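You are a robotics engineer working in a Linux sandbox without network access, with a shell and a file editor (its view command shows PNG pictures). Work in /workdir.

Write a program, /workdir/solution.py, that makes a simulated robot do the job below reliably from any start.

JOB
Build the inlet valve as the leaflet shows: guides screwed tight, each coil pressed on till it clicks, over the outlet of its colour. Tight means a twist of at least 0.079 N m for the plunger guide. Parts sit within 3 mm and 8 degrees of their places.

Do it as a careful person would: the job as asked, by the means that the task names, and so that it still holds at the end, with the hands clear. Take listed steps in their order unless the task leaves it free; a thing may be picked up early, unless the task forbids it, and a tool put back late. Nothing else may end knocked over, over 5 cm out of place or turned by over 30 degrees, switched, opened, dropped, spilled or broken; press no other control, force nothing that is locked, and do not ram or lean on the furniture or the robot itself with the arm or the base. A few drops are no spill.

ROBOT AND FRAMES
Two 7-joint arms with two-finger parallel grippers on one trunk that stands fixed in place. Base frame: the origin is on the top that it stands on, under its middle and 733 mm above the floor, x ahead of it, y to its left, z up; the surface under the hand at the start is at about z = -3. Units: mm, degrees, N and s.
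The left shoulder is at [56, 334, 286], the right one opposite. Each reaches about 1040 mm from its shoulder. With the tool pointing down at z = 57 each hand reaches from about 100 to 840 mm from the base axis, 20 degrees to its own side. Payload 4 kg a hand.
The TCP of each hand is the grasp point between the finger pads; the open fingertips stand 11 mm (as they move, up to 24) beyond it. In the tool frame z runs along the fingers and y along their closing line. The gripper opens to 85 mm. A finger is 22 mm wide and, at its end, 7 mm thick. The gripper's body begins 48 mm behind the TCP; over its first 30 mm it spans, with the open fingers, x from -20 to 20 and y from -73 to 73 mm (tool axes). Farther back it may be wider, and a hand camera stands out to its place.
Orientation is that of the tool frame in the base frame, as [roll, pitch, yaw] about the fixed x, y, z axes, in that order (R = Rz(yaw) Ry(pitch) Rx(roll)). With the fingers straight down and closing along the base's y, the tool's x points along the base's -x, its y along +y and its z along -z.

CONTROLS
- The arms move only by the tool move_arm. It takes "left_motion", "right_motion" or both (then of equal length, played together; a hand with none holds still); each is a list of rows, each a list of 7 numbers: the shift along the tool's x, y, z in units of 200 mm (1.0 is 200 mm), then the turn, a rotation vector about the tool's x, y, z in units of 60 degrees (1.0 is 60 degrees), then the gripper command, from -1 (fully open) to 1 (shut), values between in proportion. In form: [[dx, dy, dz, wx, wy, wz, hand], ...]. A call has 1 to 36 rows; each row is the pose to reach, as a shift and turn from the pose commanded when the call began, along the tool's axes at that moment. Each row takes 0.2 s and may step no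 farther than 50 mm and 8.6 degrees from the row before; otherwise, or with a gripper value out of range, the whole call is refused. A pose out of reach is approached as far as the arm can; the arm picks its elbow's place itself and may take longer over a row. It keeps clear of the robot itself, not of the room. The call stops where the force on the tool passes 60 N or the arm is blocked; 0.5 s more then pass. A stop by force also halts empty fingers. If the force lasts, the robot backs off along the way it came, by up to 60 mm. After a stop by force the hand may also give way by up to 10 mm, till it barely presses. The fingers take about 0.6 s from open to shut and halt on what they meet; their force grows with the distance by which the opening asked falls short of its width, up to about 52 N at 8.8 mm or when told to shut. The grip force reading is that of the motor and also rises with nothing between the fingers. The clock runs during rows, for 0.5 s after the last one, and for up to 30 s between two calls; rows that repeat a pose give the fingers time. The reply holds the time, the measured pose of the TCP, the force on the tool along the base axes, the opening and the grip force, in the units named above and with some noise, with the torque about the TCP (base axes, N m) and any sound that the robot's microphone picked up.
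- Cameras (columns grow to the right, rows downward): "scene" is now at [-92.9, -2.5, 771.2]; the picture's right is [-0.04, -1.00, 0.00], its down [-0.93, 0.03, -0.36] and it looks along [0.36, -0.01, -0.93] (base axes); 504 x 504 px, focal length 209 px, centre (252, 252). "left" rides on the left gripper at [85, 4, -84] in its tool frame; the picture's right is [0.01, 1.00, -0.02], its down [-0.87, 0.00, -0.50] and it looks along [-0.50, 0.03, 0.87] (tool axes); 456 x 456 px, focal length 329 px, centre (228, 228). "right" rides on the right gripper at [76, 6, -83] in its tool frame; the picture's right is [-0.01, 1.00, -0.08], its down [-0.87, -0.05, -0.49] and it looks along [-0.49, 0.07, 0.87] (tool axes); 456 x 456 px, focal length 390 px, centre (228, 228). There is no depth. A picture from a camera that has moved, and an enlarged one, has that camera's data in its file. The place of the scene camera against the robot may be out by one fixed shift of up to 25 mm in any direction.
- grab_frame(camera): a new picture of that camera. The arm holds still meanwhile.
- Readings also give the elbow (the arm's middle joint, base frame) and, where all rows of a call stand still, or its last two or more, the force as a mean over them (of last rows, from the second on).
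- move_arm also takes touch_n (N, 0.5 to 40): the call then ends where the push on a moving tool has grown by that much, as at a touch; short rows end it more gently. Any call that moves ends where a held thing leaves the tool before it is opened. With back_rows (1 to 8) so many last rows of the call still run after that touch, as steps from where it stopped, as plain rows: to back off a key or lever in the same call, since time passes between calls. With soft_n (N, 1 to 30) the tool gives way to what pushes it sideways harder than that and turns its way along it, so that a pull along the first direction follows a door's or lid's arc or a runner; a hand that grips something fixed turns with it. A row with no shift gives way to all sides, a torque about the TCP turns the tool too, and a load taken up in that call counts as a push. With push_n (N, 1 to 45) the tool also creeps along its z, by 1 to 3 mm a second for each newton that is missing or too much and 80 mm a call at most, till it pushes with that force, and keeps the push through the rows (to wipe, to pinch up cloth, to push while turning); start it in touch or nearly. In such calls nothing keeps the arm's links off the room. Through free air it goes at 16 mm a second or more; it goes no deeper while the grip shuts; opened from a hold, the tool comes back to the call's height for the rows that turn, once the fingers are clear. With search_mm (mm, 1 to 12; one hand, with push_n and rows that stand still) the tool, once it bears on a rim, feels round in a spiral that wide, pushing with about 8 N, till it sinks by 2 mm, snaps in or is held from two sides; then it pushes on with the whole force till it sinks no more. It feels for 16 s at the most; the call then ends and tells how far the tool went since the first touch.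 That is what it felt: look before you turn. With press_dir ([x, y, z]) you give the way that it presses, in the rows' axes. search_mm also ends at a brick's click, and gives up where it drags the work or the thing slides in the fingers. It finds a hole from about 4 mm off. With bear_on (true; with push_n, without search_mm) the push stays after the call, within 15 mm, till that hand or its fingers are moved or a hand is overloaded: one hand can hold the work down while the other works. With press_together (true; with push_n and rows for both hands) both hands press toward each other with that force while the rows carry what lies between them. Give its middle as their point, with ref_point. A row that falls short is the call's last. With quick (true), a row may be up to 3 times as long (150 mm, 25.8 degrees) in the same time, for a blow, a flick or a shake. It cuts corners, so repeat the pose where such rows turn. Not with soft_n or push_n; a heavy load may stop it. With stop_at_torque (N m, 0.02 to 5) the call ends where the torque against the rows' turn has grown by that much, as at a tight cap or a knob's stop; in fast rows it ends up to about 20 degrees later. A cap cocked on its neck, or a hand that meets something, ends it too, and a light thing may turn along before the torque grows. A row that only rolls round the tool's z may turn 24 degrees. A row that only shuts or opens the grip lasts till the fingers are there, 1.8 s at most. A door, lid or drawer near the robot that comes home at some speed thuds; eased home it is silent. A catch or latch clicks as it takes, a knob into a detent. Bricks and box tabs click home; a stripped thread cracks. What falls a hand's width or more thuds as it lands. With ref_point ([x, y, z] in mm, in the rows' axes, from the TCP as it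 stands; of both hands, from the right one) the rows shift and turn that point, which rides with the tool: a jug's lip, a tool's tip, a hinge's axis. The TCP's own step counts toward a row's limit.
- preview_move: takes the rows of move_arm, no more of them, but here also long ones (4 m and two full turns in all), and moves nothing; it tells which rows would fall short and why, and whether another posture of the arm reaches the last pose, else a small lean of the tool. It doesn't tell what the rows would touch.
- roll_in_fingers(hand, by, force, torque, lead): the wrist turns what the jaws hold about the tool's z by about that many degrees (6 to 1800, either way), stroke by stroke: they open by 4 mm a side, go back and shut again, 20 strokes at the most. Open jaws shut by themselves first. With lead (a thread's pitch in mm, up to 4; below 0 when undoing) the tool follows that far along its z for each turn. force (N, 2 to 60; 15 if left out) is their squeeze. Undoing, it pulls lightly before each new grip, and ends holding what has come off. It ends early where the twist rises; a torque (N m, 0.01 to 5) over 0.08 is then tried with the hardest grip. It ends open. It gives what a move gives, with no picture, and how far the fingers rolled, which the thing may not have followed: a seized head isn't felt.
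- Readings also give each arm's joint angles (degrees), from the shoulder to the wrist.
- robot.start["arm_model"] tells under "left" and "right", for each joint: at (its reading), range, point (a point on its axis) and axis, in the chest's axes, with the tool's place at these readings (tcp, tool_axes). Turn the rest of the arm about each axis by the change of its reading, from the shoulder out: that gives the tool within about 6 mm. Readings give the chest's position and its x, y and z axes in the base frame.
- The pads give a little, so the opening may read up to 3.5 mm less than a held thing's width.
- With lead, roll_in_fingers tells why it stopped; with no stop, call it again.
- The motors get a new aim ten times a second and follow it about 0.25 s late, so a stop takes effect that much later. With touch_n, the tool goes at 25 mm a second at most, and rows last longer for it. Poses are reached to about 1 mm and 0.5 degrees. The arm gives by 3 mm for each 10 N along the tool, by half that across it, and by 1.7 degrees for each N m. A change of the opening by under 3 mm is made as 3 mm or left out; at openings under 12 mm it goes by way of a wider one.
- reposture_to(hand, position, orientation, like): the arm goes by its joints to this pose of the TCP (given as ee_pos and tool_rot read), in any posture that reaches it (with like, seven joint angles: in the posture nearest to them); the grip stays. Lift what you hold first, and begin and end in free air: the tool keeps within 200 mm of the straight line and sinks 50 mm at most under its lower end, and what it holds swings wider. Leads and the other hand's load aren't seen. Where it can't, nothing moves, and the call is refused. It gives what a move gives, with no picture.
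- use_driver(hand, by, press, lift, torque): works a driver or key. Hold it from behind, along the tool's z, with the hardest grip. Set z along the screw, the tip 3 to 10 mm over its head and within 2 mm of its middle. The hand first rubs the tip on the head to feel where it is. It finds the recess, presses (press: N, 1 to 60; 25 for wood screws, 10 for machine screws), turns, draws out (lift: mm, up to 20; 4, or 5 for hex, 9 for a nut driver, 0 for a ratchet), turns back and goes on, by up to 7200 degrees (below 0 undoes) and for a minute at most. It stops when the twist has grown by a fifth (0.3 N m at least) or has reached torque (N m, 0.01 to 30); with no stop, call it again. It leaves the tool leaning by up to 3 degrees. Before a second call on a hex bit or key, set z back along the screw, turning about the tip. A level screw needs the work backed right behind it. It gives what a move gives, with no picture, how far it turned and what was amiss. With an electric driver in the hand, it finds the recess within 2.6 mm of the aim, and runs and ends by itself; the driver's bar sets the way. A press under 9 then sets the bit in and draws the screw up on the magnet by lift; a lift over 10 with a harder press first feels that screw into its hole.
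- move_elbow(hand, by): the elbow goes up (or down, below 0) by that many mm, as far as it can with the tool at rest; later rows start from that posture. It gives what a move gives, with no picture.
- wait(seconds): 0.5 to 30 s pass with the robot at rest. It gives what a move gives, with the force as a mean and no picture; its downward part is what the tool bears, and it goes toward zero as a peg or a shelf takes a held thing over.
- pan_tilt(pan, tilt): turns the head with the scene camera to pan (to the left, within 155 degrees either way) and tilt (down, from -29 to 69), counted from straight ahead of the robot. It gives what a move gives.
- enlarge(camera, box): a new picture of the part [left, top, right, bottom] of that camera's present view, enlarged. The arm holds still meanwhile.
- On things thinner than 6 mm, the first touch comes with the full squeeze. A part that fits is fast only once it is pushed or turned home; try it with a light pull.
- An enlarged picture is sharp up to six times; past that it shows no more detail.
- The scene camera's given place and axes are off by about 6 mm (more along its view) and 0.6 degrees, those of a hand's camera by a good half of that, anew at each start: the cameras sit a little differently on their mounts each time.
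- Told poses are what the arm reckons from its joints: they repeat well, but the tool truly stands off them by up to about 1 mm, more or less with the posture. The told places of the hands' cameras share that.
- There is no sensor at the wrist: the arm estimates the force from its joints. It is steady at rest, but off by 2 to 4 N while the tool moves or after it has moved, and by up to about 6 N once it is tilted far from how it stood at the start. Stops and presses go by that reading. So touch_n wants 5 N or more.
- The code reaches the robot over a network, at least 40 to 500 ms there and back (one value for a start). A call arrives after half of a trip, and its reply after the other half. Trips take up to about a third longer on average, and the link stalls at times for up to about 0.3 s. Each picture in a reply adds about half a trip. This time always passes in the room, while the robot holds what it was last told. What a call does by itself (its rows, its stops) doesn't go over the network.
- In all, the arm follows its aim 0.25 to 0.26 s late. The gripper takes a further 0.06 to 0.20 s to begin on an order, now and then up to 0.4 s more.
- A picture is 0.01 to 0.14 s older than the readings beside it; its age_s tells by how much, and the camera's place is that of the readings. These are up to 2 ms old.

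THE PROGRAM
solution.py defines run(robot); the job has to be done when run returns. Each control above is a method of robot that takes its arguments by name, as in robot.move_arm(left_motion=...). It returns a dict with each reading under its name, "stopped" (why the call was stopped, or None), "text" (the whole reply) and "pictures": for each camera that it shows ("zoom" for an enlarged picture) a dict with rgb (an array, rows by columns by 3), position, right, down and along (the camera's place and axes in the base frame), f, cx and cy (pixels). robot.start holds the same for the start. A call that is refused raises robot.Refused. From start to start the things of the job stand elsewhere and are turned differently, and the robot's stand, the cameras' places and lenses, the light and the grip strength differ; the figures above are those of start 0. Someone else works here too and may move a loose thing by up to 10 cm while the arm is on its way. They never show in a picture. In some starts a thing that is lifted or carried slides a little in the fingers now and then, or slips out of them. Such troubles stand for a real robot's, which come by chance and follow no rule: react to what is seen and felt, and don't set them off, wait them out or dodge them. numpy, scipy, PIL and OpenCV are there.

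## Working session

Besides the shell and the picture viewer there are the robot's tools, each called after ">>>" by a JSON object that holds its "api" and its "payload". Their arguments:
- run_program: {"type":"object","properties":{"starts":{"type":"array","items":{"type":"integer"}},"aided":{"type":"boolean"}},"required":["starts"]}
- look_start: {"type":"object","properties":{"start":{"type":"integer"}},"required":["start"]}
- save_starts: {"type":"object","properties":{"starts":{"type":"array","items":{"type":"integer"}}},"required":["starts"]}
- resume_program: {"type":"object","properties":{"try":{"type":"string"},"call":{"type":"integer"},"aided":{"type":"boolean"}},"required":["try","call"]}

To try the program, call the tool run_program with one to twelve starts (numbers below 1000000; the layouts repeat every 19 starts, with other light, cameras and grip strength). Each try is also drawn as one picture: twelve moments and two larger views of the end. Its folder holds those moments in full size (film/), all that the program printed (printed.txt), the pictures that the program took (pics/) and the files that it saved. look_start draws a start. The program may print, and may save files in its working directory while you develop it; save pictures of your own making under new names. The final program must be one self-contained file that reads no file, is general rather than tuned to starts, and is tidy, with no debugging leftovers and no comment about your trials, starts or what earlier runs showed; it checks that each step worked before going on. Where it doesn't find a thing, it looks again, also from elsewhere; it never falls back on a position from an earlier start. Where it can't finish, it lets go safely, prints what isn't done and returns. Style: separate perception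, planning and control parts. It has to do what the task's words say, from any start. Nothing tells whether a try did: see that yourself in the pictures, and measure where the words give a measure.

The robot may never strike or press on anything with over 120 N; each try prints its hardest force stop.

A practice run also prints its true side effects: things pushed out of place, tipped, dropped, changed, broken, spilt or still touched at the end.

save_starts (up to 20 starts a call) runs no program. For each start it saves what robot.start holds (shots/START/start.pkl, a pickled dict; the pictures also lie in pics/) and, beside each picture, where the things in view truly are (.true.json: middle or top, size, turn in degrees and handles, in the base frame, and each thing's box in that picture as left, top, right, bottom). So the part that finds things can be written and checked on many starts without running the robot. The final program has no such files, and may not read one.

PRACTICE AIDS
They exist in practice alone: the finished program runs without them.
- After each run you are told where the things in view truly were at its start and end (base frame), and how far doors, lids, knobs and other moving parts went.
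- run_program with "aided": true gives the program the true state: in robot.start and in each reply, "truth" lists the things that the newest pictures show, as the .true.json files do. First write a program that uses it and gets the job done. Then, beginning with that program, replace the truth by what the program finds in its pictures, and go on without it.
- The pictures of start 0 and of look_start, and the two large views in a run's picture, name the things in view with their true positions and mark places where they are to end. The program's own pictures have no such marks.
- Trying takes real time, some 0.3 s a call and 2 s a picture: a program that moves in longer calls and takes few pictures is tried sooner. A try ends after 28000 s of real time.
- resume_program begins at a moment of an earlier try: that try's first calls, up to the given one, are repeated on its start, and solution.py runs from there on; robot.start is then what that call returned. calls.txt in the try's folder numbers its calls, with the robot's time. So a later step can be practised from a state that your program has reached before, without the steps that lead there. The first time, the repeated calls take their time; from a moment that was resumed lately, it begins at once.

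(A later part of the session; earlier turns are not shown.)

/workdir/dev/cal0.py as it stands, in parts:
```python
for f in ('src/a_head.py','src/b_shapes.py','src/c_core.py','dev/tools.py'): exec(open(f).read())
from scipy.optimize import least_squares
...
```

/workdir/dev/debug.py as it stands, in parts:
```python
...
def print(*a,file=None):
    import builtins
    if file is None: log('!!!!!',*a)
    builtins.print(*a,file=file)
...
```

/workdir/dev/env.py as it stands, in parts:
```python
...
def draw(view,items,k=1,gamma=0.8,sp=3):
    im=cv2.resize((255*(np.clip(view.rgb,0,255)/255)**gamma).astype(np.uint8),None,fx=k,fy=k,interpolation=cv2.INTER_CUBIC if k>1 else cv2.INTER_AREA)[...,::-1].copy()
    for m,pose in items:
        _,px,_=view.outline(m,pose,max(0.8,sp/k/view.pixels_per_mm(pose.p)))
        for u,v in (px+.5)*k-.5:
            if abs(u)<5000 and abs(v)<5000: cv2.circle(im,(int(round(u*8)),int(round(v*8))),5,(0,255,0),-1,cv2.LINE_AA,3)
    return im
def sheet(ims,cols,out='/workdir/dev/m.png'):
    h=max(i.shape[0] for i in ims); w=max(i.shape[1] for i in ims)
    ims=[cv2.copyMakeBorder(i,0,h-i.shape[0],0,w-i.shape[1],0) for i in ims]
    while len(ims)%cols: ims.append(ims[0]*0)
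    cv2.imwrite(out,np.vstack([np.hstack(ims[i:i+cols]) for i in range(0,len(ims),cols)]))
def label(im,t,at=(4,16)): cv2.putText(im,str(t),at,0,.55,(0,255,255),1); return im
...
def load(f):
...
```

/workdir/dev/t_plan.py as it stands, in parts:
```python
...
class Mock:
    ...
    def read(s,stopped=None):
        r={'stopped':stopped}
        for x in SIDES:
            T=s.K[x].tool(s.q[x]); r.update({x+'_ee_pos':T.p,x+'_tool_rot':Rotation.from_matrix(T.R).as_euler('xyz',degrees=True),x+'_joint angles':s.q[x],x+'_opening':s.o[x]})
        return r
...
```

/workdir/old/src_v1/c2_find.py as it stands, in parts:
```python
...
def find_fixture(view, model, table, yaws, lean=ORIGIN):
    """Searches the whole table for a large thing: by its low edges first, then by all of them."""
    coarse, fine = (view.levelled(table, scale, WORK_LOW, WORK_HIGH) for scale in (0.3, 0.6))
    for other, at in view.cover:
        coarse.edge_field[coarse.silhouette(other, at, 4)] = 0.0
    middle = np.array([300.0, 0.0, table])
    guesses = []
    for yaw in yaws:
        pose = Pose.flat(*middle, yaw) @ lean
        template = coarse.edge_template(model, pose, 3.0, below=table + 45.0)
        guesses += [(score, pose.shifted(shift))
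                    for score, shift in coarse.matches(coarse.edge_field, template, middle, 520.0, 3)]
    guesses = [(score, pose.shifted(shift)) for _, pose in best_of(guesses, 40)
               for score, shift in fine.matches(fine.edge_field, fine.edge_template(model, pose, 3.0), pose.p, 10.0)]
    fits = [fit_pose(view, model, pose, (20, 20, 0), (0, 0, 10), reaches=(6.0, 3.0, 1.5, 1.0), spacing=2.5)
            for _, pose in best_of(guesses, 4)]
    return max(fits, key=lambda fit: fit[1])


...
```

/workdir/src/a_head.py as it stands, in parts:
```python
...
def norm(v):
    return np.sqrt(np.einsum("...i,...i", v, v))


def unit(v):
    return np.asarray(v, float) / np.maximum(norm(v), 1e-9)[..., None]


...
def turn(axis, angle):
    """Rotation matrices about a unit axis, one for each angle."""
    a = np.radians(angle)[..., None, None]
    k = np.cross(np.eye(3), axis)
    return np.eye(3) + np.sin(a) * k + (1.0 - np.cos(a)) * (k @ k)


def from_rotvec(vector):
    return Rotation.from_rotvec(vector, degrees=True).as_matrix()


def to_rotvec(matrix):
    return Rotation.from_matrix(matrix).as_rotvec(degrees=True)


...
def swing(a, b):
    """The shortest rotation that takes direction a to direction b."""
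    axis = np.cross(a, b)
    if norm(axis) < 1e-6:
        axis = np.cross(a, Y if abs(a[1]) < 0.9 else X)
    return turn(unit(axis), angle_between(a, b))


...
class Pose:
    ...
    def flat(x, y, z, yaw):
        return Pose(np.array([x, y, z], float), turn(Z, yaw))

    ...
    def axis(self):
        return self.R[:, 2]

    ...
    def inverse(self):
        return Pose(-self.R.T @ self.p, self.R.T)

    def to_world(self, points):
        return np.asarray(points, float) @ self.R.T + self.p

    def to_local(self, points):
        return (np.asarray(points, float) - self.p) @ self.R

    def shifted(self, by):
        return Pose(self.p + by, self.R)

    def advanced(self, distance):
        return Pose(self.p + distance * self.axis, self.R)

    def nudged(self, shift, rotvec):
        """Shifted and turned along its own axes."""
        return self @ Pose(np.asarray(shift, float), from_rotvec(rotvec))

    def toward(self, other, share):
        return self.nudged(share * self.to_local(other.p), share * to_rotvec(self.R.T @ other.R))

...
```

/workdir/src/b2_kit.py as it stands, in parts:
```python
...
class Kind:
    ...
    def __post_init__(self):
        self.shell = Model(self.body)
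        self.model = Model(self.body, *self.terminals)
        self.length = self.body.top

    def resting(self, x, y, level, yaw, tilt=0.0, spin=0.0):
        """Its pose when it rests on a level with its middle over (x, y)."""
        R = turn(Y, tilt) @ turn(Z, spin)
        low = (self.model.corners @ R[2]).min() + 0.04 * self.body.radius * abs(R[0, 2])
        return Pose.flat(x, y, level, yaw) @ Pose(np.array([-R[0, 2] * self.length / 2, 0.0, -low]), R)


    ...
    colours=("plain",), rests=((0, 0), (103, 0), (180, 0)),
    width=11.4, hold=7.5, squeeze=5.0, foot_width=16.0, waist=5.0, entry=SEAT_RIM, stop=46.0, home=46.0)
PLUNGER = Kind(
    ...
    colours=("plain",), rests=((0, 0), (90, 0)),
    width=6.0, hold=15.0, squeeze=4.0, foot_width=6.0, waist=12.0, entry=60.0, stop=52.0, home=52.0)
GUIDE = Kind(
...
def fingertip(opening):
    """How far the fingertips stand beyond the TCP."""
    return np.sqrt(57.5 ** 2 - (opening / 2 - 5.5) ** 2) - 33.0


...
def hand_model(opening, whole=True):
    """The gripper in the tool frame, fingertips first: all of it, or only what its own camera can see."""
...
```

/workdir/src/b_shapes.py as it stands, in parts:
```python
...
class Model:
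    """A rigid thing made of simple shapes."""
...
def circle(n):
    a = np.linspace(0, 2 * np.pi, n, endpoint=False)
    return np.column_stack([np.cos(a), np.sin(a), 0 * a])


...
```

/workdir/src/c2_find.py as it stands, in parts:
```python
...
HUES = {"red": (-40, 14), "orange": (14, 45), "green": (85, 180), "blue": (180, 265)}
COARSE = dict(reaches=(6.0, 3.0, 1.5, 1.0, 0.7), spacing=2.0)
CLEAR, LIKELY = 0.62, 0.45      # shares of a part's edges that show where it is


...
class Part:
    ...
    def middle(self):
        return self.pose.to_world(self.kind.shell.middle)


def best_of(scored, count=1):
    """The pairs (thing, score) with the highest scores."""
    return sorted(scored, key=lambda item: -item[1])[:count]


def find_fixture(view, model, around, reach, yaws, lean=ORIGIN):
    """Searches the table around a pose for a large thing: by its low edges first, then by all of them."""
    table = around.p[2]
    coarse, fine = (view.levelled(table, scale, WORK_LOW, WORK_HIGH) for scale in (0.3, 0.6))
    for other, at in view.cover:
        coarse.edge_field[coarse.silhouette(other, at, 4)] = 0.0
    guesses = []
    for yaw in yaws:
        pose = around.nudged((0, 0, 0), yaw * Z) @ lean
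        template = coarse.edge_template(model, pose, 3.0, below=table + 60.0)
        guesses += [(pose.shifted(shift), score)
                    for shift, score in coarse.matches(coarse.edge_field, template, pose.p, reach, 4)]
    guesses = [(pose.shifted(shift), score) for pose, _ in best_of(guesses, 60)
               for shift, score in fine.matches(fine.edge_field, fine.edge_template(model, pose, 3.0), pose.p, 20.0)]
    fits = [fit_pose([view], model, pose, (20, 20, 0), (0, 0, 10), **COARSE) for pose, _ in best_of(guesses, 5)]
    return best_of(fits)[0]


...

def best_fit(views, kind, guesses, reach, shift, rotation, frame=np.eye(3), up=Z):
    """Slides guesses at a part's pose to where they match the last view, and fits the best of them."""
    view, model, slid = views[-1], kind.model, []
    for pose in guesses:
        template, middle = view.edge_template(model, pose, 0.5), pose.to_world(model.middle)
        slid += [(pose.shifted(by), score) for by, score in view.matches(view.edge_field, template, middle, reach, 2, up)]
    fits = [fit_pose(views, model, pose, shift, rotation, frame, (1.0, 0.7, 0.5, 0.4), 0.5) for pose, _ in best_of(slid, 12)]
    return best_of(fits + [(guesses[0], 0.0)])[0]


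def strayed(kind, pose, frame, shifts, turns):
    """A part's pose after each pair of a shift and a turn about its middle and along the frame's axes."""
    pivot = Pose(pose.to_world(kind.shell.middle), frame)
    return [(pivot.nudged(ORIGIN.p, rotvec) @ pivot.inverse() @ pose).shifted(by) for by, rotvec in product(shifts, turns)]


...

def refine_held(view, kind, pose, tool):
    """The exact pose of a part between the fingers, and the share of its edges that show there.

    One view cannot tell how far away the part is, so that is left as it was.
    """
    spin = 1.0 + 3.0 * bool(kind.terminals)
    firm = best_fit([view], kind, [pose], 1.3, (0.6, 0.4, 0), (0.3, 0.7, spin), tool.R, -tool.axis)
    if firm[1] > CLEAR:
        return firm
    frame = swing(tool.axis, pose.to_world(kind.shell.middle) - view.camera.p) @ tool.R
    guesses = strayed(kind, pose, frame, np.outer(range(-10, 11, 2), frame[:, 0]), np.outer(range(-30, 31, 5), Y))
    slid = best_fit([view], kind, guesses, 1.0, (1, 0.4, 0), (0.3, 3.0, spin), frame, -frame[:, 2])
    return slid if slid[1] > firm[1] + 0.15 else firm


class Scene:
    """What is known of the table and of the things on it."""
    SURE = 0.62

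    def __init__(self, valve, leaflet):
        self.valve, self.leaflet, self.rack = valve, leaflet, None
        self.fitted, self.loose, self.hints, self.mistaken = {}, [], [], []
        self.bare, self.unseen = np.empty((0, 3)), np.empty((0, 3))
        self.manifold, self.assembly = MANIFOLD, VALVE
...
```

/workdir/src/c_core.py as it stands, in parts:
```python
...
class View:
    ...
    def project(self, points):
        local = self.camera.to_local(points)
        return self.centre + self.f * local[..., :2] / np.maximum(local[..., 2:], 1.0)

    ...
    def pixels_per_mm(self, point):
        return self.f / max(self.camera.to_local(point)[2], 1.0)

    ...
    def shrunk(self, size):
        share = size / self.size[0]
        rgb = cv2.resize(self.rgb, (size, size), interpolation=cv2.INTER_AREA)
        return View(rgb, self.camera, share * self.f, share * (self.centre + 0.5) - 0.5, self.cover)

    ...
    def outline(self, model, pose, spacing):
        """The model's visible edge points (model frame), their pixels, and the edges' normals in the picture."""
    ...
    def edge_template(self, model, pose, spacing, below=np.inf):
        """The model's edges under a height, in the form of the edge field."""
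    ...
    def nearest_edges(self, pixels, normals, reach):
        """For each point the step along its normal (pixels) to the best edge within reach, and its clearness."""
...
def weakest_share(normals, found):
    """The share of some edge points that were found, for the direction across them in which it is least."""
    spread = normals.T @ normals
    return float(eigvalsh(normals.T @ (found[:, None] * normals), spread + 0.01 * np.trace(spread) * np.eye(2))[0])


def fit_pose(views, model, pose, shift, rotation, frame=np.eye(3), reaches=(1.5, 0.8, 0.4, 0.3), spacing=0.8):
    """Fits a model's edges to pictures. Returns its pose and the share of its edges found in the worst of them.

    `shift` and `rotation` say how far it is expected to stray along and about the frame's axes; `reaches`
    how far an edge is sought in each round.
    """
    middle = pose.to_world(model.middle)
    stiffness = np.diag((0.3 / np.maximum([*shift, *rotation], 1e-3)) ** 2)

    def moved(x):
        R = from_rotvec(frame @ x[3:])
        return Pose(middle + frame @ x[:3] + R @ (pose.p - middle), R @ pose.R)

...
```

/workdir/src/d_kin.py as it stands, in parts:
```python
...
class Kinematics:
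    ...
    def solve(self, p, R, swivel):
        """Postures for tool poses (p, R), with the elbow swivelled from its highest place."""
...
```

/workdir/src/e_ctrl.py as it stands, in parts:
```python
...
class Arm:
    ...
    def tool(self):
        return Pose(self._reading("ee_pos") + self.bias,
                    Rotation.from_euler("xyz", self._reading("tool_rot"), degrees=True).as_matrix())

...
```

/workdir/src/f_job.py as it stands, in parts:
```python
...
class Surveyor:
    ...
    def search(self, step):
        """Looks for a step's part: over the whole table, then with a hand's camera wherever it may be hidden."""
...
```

```bash
cd /workdir && cat > /tmp/t3.py <<'E'
exec(open('/workdir/dev/env.py').read())
def sh(v,p): return v.shrunk(int(min(456,456*5.5/v.pixels_per_mm(p))))
ims=[];raw=[]
for st,n in ((0,23),(1,33),(1,38),(2,22),(2,41),(2,52)):
    d=load(f'/workdir/runs/025_start{st}/d{n:03d}_held'); kind=DIAPHRAGM; g=d['guess']; T=d['tool']; v=sh(d['views'][-1],g.p)
    o=round(2*v.cover[0][0].shapes[0].low[1]); v.cover[0]=(hand_model(o-1.5,False),v.cover[0][1])
    p,s=refine_held(v,kind,g,T); k=640/v.size[0]; im=draw(v,[],k,gamma=.6); raw.append(im[140:500,190:450].copy())
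    _,px,nm=v.outline(kind.model,p,.5); off,cl=v.nearest_edges(px,nm,2)
    for (a,b),o,c in zip((px+.5)*k,off,cl): cv2.circle(im,(int(a),int(b)),1,(0,255,0) if abs(o)<1.6 and c>.5 else (0,0,255),-1)
    ims.append(label(im[140:500,190:450].copy(),'%d/%d %.2f'%(st,n,s)))
sheet(ims+raw,6)
E
python3 /tmp/t3.py
```

```text
(no output)
```

View /workdir/dev/m.png

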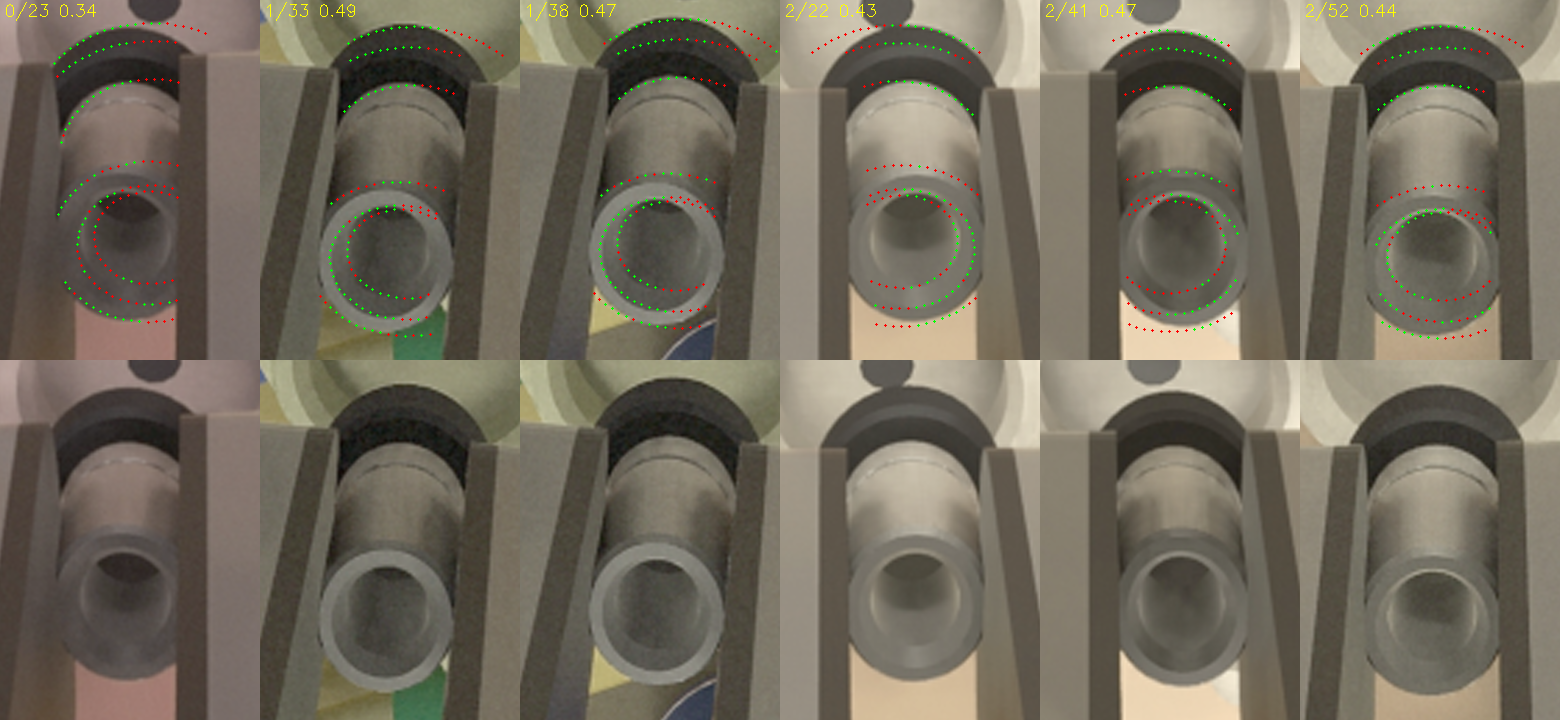

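```bash
cd /workdir && python3 - <<'E'
p='src/c2_find.py'; s=open(p).read()
a=s.index('def refine_held('); b=s.index('class Scene:')
s=s[:a]+'''def refine_held(view, kind, pose, tool, squash):
    """The exact pose of a part between the fingers, and the share of its edges that show there.

    A soft part has lost the share `squash` of its width. One view cannot tell how far away the part is,
    so that is left as it was.
    """
    spin = 1.0 + 3.0 * bool(kind.terminals)
    pose = Pose(pose.p, pose.R - squash * np.outer(tool.R[:, 1], tool.R[:, 1] @ pose.R))
    fit = best_fit([view], kind, [pose], 1.3, (0.6, 0.4, 0), (0.3, 0.7, spin), tool.R, -tool.axis)
    if fit[1] < CLEAR:
        frame = swing(tool.axis, pose.to_world(kind.shell.middle) - view.camera.p) @ tool.R
        guesses = strayed(kind, pose, frame, np.outer(range(-10, 11, 2), frame[:, 0]), np.outer(range(-30, 31, 5), Y))
        slid = best_fit([view], kind, guesses, 1.0, (1, 0.4, 0), (0.3, 3.0, spin), frame, -frame[:, 2])
        fit = slid if slid[1] > fit[1] + 0.12 else fit
    left, _, right = np.linalg.svd(fit[0].R)
    return Pose(fit[0].p, left @ right), fit[1]


'''+s[b:]
open(p,'w').write(s)
E
sed -i 's/refine_held(v,kind,g,T)/refine_held(v,kind,g,T,(1-(o+float(sys.argv[-1]))\/(11.6 if o<12 else 16.1)) if kind is DIAPHRAGM else 0)/' /tmp/t2.py
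for e in 0 0.8; do python3 /tmp/t2.py 5 1.5 h $e | tr '|' '\n' | grep -E "[0-9]d" | tr '\n' '|'; echo; done
```

```text
0 18d 0.54|19d* 0.56|23d 0.50|24d* 0.54|28d 0.59|29d* 0.57|33d 0.60|34d* 0.56|1 28d 0.67|29d* 0.67|33d 0.70|34d* 0.66|38d 0.74|39d* 0.70 (0.4 -0.1 0.3) 4|2 22d 0.55|23d* 0.41|40d 0.83|41d 0.71|42d* 0.53|52d 0.49|53d* 0.50|
0 18d 0.47|19d* 0.59|23d 0.46|24d* 0.49|28d 0.46|29d* 0.47|33d 0.59|34d* 0.53|1 28d 0.61|29d* 0.60|33d 0.61|34d* 0.53|38d 0.66|39d* 0.66|2 22d 0.62|23d* 0.54|40d 0.62|41d 0.63|42d* 0.66|52d 0.69|53d* 0.68|
```

```bash
cd /workdir && cat > /tmp/t3.py <<'E'
exec(open('/workdir/dev/env.py').read())
def sh(v,p): return v.shrunk(int(min(456,456*5.5/v.pixels_per_mm(p))))
ims=[];raw=[]
for st,n in ((0,38),(0,39),(0,48),(0,55),(1,48),(1,53),(1,58),(2,67),(2,93)):
    d=load(f'/workdir/runs/025_start{st}/d{n:03d}_held'); kind=PLUNGER; g=d['guess']; T=d['tool']; v0=d['views'][-1]; v=sh(v0,g.p)
    o=round(2*v.cover[0][0].shapes[0].low[1]); v.cover[0]=(hand_model(o-1.5,False),v.cover[0][1])
    if len(v.cover)>1 and kind is PLUNGER: v.cover[1]=(Model(*MANIFOLD.shapes,*[DIAPHRAGM.body.moved(s+46*Z) for s in SEATS]),v.cover[1][1])
    p,s=refine_held(v,kind,g,T,0); k=900/v.size[0]; im=draw(v0,[],900/456,gamma=.6)
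    _,px,nm=v.outline(kind.model,p,.5); off,cl=v.nearest_edges(px,nm,2)
    for (a,b),o,c in zip((px+.5)*k,off,cl): cv2.circle(im,(int(a),int(b)),1,(0,255,0) if abs(o)<1.6 and c>.5 else (0,0,255),-1)
    for y in (-3,3):
        for a,b in (v.project(T.to_world([(11,y,fingertip(6)-z) for z in (0,3,6,9)]))+.5)*k: cv2.circle(im,(int(a),int(b)),2,(255,255,0),-1)
    ims.append(label(im[200:720,365:535].copy(),'%d/%d %.2f'%(st,n,s)))
sheet(ims+raw,9)
E
python3 /tmp/t3.py
```

```text
(no output)
```

View /workdir/dev/m.png

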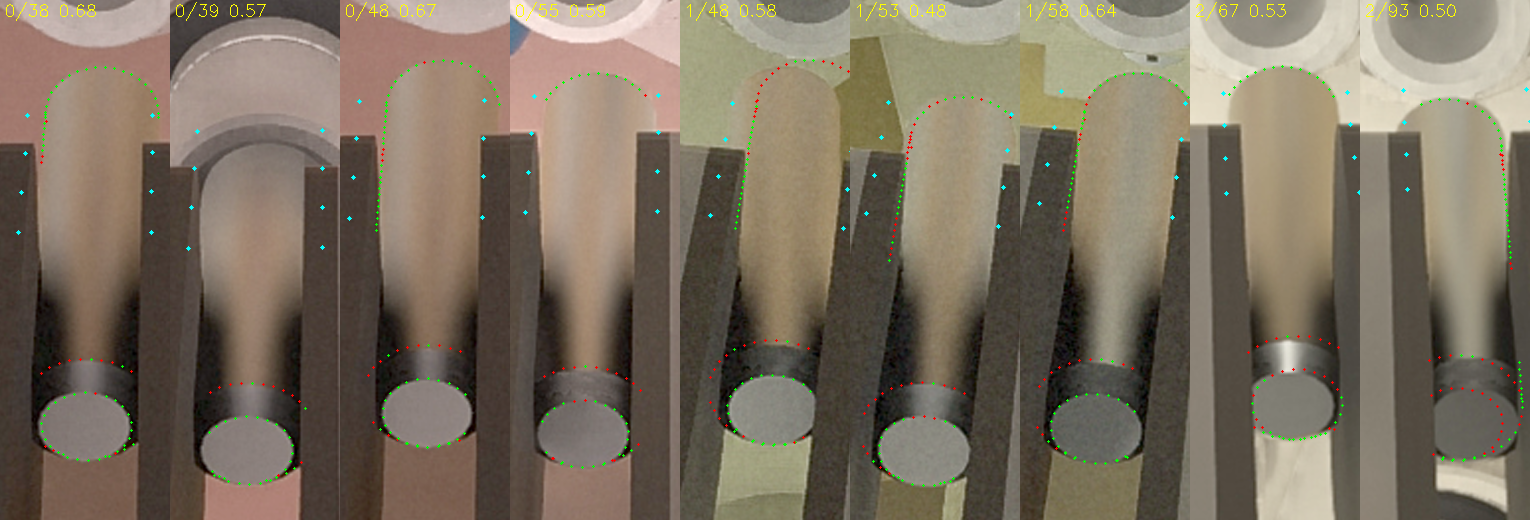

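```bash
cd /workdir && cat > /tmp/t4.py <<'E'
exec(open('/workdir/dev/env.py').read())
for st,ns in ((0,(38,39,43,44,48,49,55,56,60,61)),(2,(57,58,62,63,67,78,93))):
  for n in ns:
    d=load(f'/workdir/runs/025_start{st}/d{n:03d}_held'); T=d['tool']
    print(st,n,*[v.told.to_local(T.to_world((0,0,24))) for v in d['views']],to_rotvec(T.R.T@d['views'][1].told.R))
E
python3 /tmp/t4.py; ls runs/025_start0/pics | tail -3; cat runs/025_start0/pics/$(ls runs/025_start0/pics | grep json | tail -1) | tr -d ' \n' | cut -c1-600
```

```text
0 38 [ -9.39  19.64 135.59] [ -9.22  19.58 135.74] [-24.53 -22.24  87.44]
0 39 [ -8.81  18.96 135.37] [ -8.8   19.14 135.1 ] [-24.48 -22.25  87.43]
0 43 [ -9.13  19.08 135.02] [ -9.09  18.99 135.11] [-24.48 -22.18  87.39]
0 44 [ -8.9   19.31 135.4 ] [ -9.06  19.19 135.4 ] [-24.7  -22.23  87.54]
0 48 [ -9.39  19.3  135.2 ] [ -9.59  19.22 135.29] [-24.43 -22.25  87.42]
0 49 [ -9.27  19.22 135.27] [ -9.36  19.28 135.18] [-24.47 -22.27  87.36]
0 55 [ -8.71  19.16 135.3 ] [ -8.79  19.07 135.04] [-24.46 -22.3   87.46]
0 56 [ -9.05  18.82 135.04] [ -9.08  18.87 135.08] [-24.56 -22.34  87.43]
0 60 [ -9.18  19.05 135.21] [ -9.28  19.06 135.2 ] [-24.61 -22.3   87.41]
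0 61 [ -9.29  18.72 135.07] [ -9.4   18.68 135.04] [-24.6  -22.3   87.46]
2 57 [ 12.16  21.91 126.63] [ 12.22  21.8  126.58] [-18.98 -23.16  89.53]
2 58 [ 12.47  21.92 126.38] [ 12.49  21.88 126.47] [-18.95 -23.14  89.51]
2 62 [ 12.36  22.24 126.9 ] [ 12.33  22.22 126.99] [-18.99 -23.08  89.55]
2 63 [ 12.23  22.17 126.63] [ 12.23  22.17 126.63] [-18.98 -23.17  89.6 ]
2 67 [ 12.16  22.28 126.33] [ 12.31  22.46 126.51] [-18.92 -23.18  89.54]
2 78 [ 12.3   22.37 126.55] [ 12.34  22.49 126.61] [-18.9  -23.15  89.56]
2 93 [ 12.52  22.12 126.85] [ 12.48  21.99 126.98] [-18.95 -23.11  89.52]
922_left.png
923_zoom.json
923_zoom.png
{"position":[390.7,-32.9,248.9],"right":[-0.4771,0.8783,0.0305],"down":[0.8577,0.4578,0.234],"along":[0.1916,0.1378,-0.9717],"f":1501.7,"cx":314.6,"cy":177.8,"age_s":0.024}
```

```bash
cd /workdir && cat > /tmp/t4.py <<'E'
exec(open('/workdir/dev/env.py').read())
import re
for st in (0,1,2):
    log=open(f'/workdir/runs/025_start{st}/log.txt').read()
    m=re.search(r'CAL left.*valve \[(.*?)\] (\S+)',log); valve=Pose.flat(*map(float,m[1].split()),float(m[2])); by={}
    for f in sorted(glob.glob(f'/workdir/runs/025_start{st}/*held.pkl')):
        d=load(f); v=d['views'][0]; T=d['tool']
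        if norm((T.p-valve.p)[:2])>70 or T.axis[2]>-.9: continue
        v.cover=v.cover[:1]; p,s=fit_pose([v],VALVE,valve,(1,1,0),(0,0,0),spacing=1.2)
        by.setdefault(round(v.f),[]).append([*(T.R.T@(p.p-valve.p))[:2],*T.to_local(v.told.p),*to_rotvec(T.R.T@v.told.R),*v.told.to_local(T.to_world((0,0,60)))])
    for f,a in by.items():
        a=np.array(a); a-=a.mean(0)
        if len(a)>5: print(st,f,len(a),'valve sd',a[:,:2].std(0),'mount sd',a[:,2:5].std(0),a[:,5:8].std(0),'corr',np.corrcoef(a[:,0],a[:,9])[0,1].round(2),np.corrcoef(a[:,1],a[:,8])[0,1].round(2),'with tool',(a[:,0]+a[:,9]).std().round(2),(a[:,1]-a[:,8]).std().round(2))
E
python3 /tmp/t4.py
```

```text
0 390 12 valve sd [0.21 0.13] mount sd [0.14 0.16 0.12] [0.05 0.04 0.03] corr -0.14 -0.47 with tool 0.26 0.24
0 329 20 valve sd [0.17 0.15] mount sd [0.23 0.19 0.15] [0.05 0.06 0.04] corr -0.14 -0.5 with tool 0.28 0.33
1 372 22 valve sd [0.43 0.31] mount sd [0.13 0.17 0.21] [0.07 0.04 0.03] corr -0.55 -0.46 with tool 0.36 0.46
1 374 6 valve sd [0.11 0.14] mount sd [0.11 0.17 0.11] [0.11 0.03 0.03] corr 0.89 -0.46 with tool 0.3 0.36
2 348 14 valve sd [0.21 0.24] mount sd [0.17 0.16 0.16] [0.03 0.04 0.04] corr 0.57 -0.72 with tool 0.33 0.38
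```

```bash
cd /workdir && python3 - <<'E'
p='src/c2_find.py'; s=open(p).read()
a=s.index('def best_fit('); b=s.index('class Scene:')
s=s[:a]+'''def best_fit(view, kind, guesses, reach, shift, rotation, frame, up=Z):
    """Slides guesses at a part's pose to where they match a view, and fits the best of them."""
    slid = []
    for pose in guesses:
        template, middle = view.edge_template(kind.model, pose, 0.5), kind.middle(pose)
        matches = view.matches(view.edge_field, template, middle, reach, 2, up)
        slid += [(pose.shifted(by), score) for by, score in matches]
    fits = [fit_pose([view], kind.model, pose, shift, rotation, frame, **FINE) for pose, _ in best_of(slid, 12)]
    return best_of(fits + [(guesses[0], 0.0)])[0]


def tipped(kind, pose, frame, turns):
    """A part's pose after each of some turns about its middle, given along the frame's axes."""
    pivot = Pose(kind.middle(pose), frame)
    return [pivot.nudged(ORIGIN.p, rotvec) @ pivot.inverse() @ pose for rotvec in turns]


def triangulate(views, points):
    """The point nearest to the views' lines of sight through these points."""
    rays = [unit(point - view.camera.p) for view, point in zip(views, points)]
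    across = [np.eye(3) - np.outer(ray, ray) for ray in rays]
    return np.linalg.solve(sum(across), sum(matrix @ point for matrix, point in zip(across, points)))


def refine_resting(views, kind, pose, reach):
    """The exact pose of a part that is not held, and the share of its edges that show there.

    One view does for a part that rests as expected; two also tell whether it leans or lies higher.
    """
    frame, spin, shift = pose.R, 10.0 * bool(kind.terminals), (2.0, 2.0, 0.0)
    if abs(pose.axis[2]) < 0.7:
        frame, flat, free = turn(Z, Pose(ORIGIN.p, frame[:, ::-1]).yaw), (0.0, 0.3, 10.0), (spin, 3.0, 10.0)
    else:
        flat, free = (0.5, 0.5, spin), (3.0, 3.0, spin)
    yaws = np.outer(np.unique(flat[2] * np.linspace(-1.2, 1.2, 9)), Z)
    level, share = best_fit(views[-1], kind, tipped(kind, pose, frame, yaws), reach, shift, flat, frame)
    if len(views) > 1:
        share = min(share, best_fit(views[-2], kind, [level], 0.6, shift, flat, frame)[1])
    if len(views) == 1 or share > CLEAR:
        return level, share
    leans = [ORIGIN.p, *(5.0 * circle(6)), *(11.0 * circle(12)), *(18.0 * circle(18)), *(26.0 * circle(24))]
    first = best_fit(views[-1], kind, tipped(kind, level, frame, leans), reach + 3.0, shift, free, frame)
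    sight = unit(views[-1].camera.p - kind.middle(first[0]))
    second = best_fit(views[-2], kind, [first[0].shifted(mm * sight) for mm in range(-8, 15, 2)], 0.8, shift, free, frame)
    if min(first[1], second[1]) < share + 0.1:
        return level, share
    leaning = first[0].toward(second[0], 0.5)
    middle = triangulate(views[-2:], [kind.middle(second[0]), kind.middle(first[0])])
    return leaning.shifted(middle - kind.middle(leaning)), min(first[1], second[1])


def refine_held(view, kind, pose, tool, squash):
    """The exact pose of a part between the fingers, and the share of its edges that show there.

    A soft part has lost the share `squash` of its width. One view cannot tell how far away the part is,
    so that is left as it was.
    """
    spin = 1.0 + 3.0 * bool(kind.terminals)
    pose = Pose(pose.p, pose.R - squash * np.outer(tool.R[:, 1], tool.R[:, 1] @ pose.R))
    fit = best_fit(view, kind, [pose], 1.5, (0.6, 0.4, 0.0), (0.2, 0.7, spin), tool.R, -tool.axis)
    if fit[1] < CLEAR:
        frame = swing(tool.axis, kind.middle(pose) - view.camera.p) @ tool.R
        guesses = [turned.shifted(mm * frame[:, 0]) for mm in range(-10, 11, 2)
                   for turned in tipped(kind, pose, frame, np.outer(range(-30, 31, 5), Y))]
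        slid = best_fit(view, kind, guesses, 1.0, (1.0, 0.4, 0.0), (0.2, 3.0, spin), frame, -frame[:, 2])
        fit = slid if slid[1] > fit[1] + 0.12 else fit
    left, _, right = np.linalg.svd(fit[0].R)
    return Pose(fit[0].p, left @ right), fit[1]


'''+s[b:]
s=s.replace("spacing=2.0)\nCLEAR, LIKELY = 0.62, 0.45 ","spacing=2.0)\nFINE = dict(reaches=(1.0, 0.7, 0.5, 0.4), spacing=0.5)\nCLEAR, LIKELY = 0.6, 0.42 ")
s=s.replace("return self.pose.to_world(self.kind.shell.middle)","return self.kind.middle(self.pose)")
s=s.replace("fit_pose([view],","fit_pose(view,")
open(p,'w').write(s)
p='src/b2_kit.py'; s=open(p).read()
s=s.replace("        self.shell = Model(self.body)\n","").replace('''    def resting(self''','''    def middle(self, pose):
        return pose.advanced(self.length / 2).p

    def resting(self''')
s=s.replace("width=11.4, hold=7.5, squeeze=5.0","width=11.6, hold=7.5, squeeze=5.6").replace("hold=15.0, squeeze=4.0","hold=15.0, squeeze=6.0")
open(p,'w').write(s)
p='src/d2_plan.py'; s=open(p).read()
s=s.replace("pose.to_world(kind.shell.middle)","kind.middle(pose)"); open(p,'w').write(s)
p='src/c_core.py'; s=open(p).read()
a=s.index('def fit_pose(')
s=s[:a]+'''def fit_pose(view, model, pose, shift, rotation, frame=np.eye(3), reaches=(1.5, 0.8, 0.4, 0.3), spacing=0.8):
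    """Fits a model's edges to a view. Returns its pose and the share of its edges that were found there.

    `shift` and `rotation` say how far it is expected to stray along and about the frame's axes; `reaches`
    how far an edge is sought in each round.
    """
    middle = pose.to_world(model.middle)
    scale = view.pixels_per_mm(middle)
    stiffness = np.diag((0.3 / np.maximum([*shift, *rotation], 1e-3)) ** 2)

    def moved(x):
        R = from_rotvec(frame @ x[3:])
        return Pose(middle + frame @ x[:3] + R @ (pose.p - middle), R @ pose.R)

    def misses(x):
        return (np.sum((view.project(moved(x).to_world(points)) - pixels) * normals, axis=1) - offset) / scale

    x = np.zeros(6)
    for reach in reaches:
        points, pixels, normals = view.outline(model, moved(x), spacing)
        if len(points) < 12:
            return pose, 0.0
        offset, clearness = view.nearest_edges(pixels, normals, max(reach * scale, 1.5))
        grain, miss, step = max(0.25 * reach, 0.15, 0.4 / scale), misses(x), np.zeros(6)
        J = np.column_stack([(misses(x + 0.01 * e) - miss) / 0.01 for e in np.eye(6)])
        for widen in (4.0, 2.0, 1.5, 1.0, 1.0):
            weight = clearness / (1.0 + ((miss + J @ step) / (widen * grain)) ** 2) ** 2
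            step = -np.linalg.solve(J.T @ (weight[:, None] * J) + stiffness, J.T @ (weight * miss) + stiffness @ x)
        x = x + step
    return moved(x), weakest_share(normals, clearness * (np.abs(miss + J @ step) < 2.0 * grain))
'''
open(p,'w').write(s)
p='src/f_job.py'; s=open(p).read(); s=s.replace("fit_pose([view],","fit_pose(view,"); open(p,'w').write(s)
E
cat dev/t_parts.py; cat dev/t_fix.py; ls data
```

```text
exec(open('/workdir/dev/env.py').read())
def setup(n):
    """corrected scene view and fixtures, with the camera's shift taken from the truth"""
    f=f'/workdir/data/w{n}.pkl'; v=mosaic(n); v.cover=robot_cover(v.m)
    if not os.path.exists(f):
        V,_=find_fixture(v,VALVE,Pose.flat(300,0,-4,0),500,range(-60,60,4)); V,s=fit_pose([v],VALVE,V,(20,20,30),(1,1,5),**COARSE)
        v.camera=v.camera.shifted([0,0,v.table-V.p[2]]); V=Pose.flat(*V.p[:2],v.table,V.yaw)
        v.cover+=[(VALVE,V)]; Lf,sl=find_fixture(v,LEAFLET,V.nudged((220,0,0),(0,0,0)),220,range(-20,21,2),LEAFLET_LEAN)
        v.cover+=[(LEAFLET_BULK,Lf)]; K,sk=find_fixture(v,RACK,V,450,range(0,180,4))
        S=Scene(V,Lf); S.rack=K; v.cover=robot_cover(v.m)+S.tall_things()
        P=PartFinder(v,S,WORK_LOW,WORK_HIGH,1.0).parts()
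        d=[tmid(t)-p.middle for t in v.m['truth'] for p in P if t['name'].endswith(p.kind.name) and p.score>.75 and p.kind in (COIL,DIAPHRAGM) and norm(tmid(t)-p.middle)<45]
        d=np.median(d,axis=0)*[1,1,0]; v.camera=v.camera.shifted(d); V,K,Lf=[a.shifted(d) for a in (V,K,Lf)]; print('   shift',v.camera.p-v.told.p,'shares %.2f %.2f %.2f'%(s,sl,sk),V.to_local(Lf.p)[:2].round(),round(Lf.yaw-V.yaw),V.to_local(K.p)[:2].round())
        pickle.dump([(a.p,a.R) for a in (v.camera,V,K,Lf)],open(f,'wb'))
    v.camera,V,K,Lf=[Pose(*a) for a in pickle.load(open(f,'rb'))]
    S=Scene(V,Lf); S.rack=K; v.cover=robot_cover(v.m)+S.tall_things()
    return v,S
if __name__=='__main__':
  for n in map(int,sys.argv[1:]):
    v,S=setup(n); t=time.time()
    F=PartFinder(v,S,WORK_LOW,WORK_HIGH,1.2); P=F.parts(); t=time.time()-t
    used=set(); out=[]
    for x in filter(tkind,v.m['truth']):
        c=[p for p in P if norm((p.middle-tmid(x))[:2])<9 and p.kind is tkind(x)]
        if not c: out.append('MISS_%s%s'%(tkind(x).name[0],'' if 'plunger' in x['name'] else x['centre'])); continue
        p=c[0]; used.add(p); bad=abs(p.tilt-x['tilt'])>10 or (p.kind is COIL and (p.colour not in x['name'] or abs(wrap(p.pose.yaw-x['yaw']-90))>15)) or (p.kind is GUIDE and abs(wrap(np.degrees(np.arctan2(p.pose.axis[1],p.pose.axis[0]))-x['yaw']))>15)
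        if bad or p.score<.8: out.append('%s%.2f%s'%(p.kind.name[0],p.score,'!BAD tilt %d %s yaw %d/%d'%(p.tilt,p.colour,p.pose.yaw,x['yaw']) if bad else ''))
    print(n,'%.1fs'%t,' '.join(sorted(out)),'| extra',[(p.kind.name[0],p.tilt,*map(int,p.middle[:2]),round(p.score,2)) for p in P if p not in used and p.score>.6],sum(p not in used for p in P),flush=True)
    pickle.dump([(p.kind.name,p.colour,p.pose.p,p.pose.R,p.tilt,p.score) for p in used],open(f'/workdir/data/p{n}.pkl','wb'))
    im=draw(F.flat,[(p.kind.model,p.pose) for p in P]); im[~F.known]//=2; im[F.odd,2]=255; cv2.imwrite(f'/workdir/dev/f{n}.jpg',im)
exec(open('/workdir/dev/env.py').read())
res={}
for n in range(95,114):
    v=mosaic(n); t=time.time()
    V,sv=find_fixture(v,VALVE,-5,range(0,360,4)); t1=time.time()
    Lf,sl=find_fixture(v,LEAFLET,-5,np.arange(-70,71,2),LEAFLET_LEAN,[(VALVE,V)]); t2=time.time()
    K,sk=find_fixture(v,RACK,-5,range(0,180,4),taken=[(VALVE,V),(LEAFLET,Lf)])
    pl=np.array([x['centre'] for x in v.m['truth'] if 'plunger'==x['name'][-7:]])
    print(n,'V',V.p[:2],round(V.yaw,1),round(sv,2),'L',Lf.p[:2],round(Lf.yaw),round(sl,2),'K',K.p[:2],round(K.yaw),round(sk,2),np.round(K.to_local(pl)[:,:2]).tolist(),'t %.1f %.1f %.1f'%(t1-t,t2-t1,time.time()-t2))
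    res[n]=[(a.p,a.R) for a in (V,K,Lf)]
pickle.dump(res,open('/workdir/data/fix.pkl','wb'))
fix.pkl
m100.pkl
m101.pkl
m102.pkl
m103.pkl
m104.pkl
m105.pkl
m106.pkl
m107.pkl
m108.pkl
m109.pkl
m110.pkl
m111.pkl
m112.pkl
m113.pkl
m95.pkl
m96.pkl
m97.pkl
m98.pkl
m99.pkl
p100.pkl
p101.pkl
p102.pkl
p103.pkl
p104.pkl
p105.pkl
p106.pkl
p107.pkl
p108.pkl
p109.pkl
p110.pkl
p111.pkl
p112.pkl
p113.pkl
p95.pkl
p96.pkl
p97.pkl
p98.pkl
p99.pkl
w100.pkl
w101.pkl
w102.pkl
w103.pkl
w104.pkl
w105.pkl
w106.pkl
w107.pkl
w108.pkl
w109.pkl
w110.pkl
w111.pkl
w112.pkl
w113.pkl
w95.pkl
w96.pkl
w97.pkl
w98.pkl
w99.pkl
```

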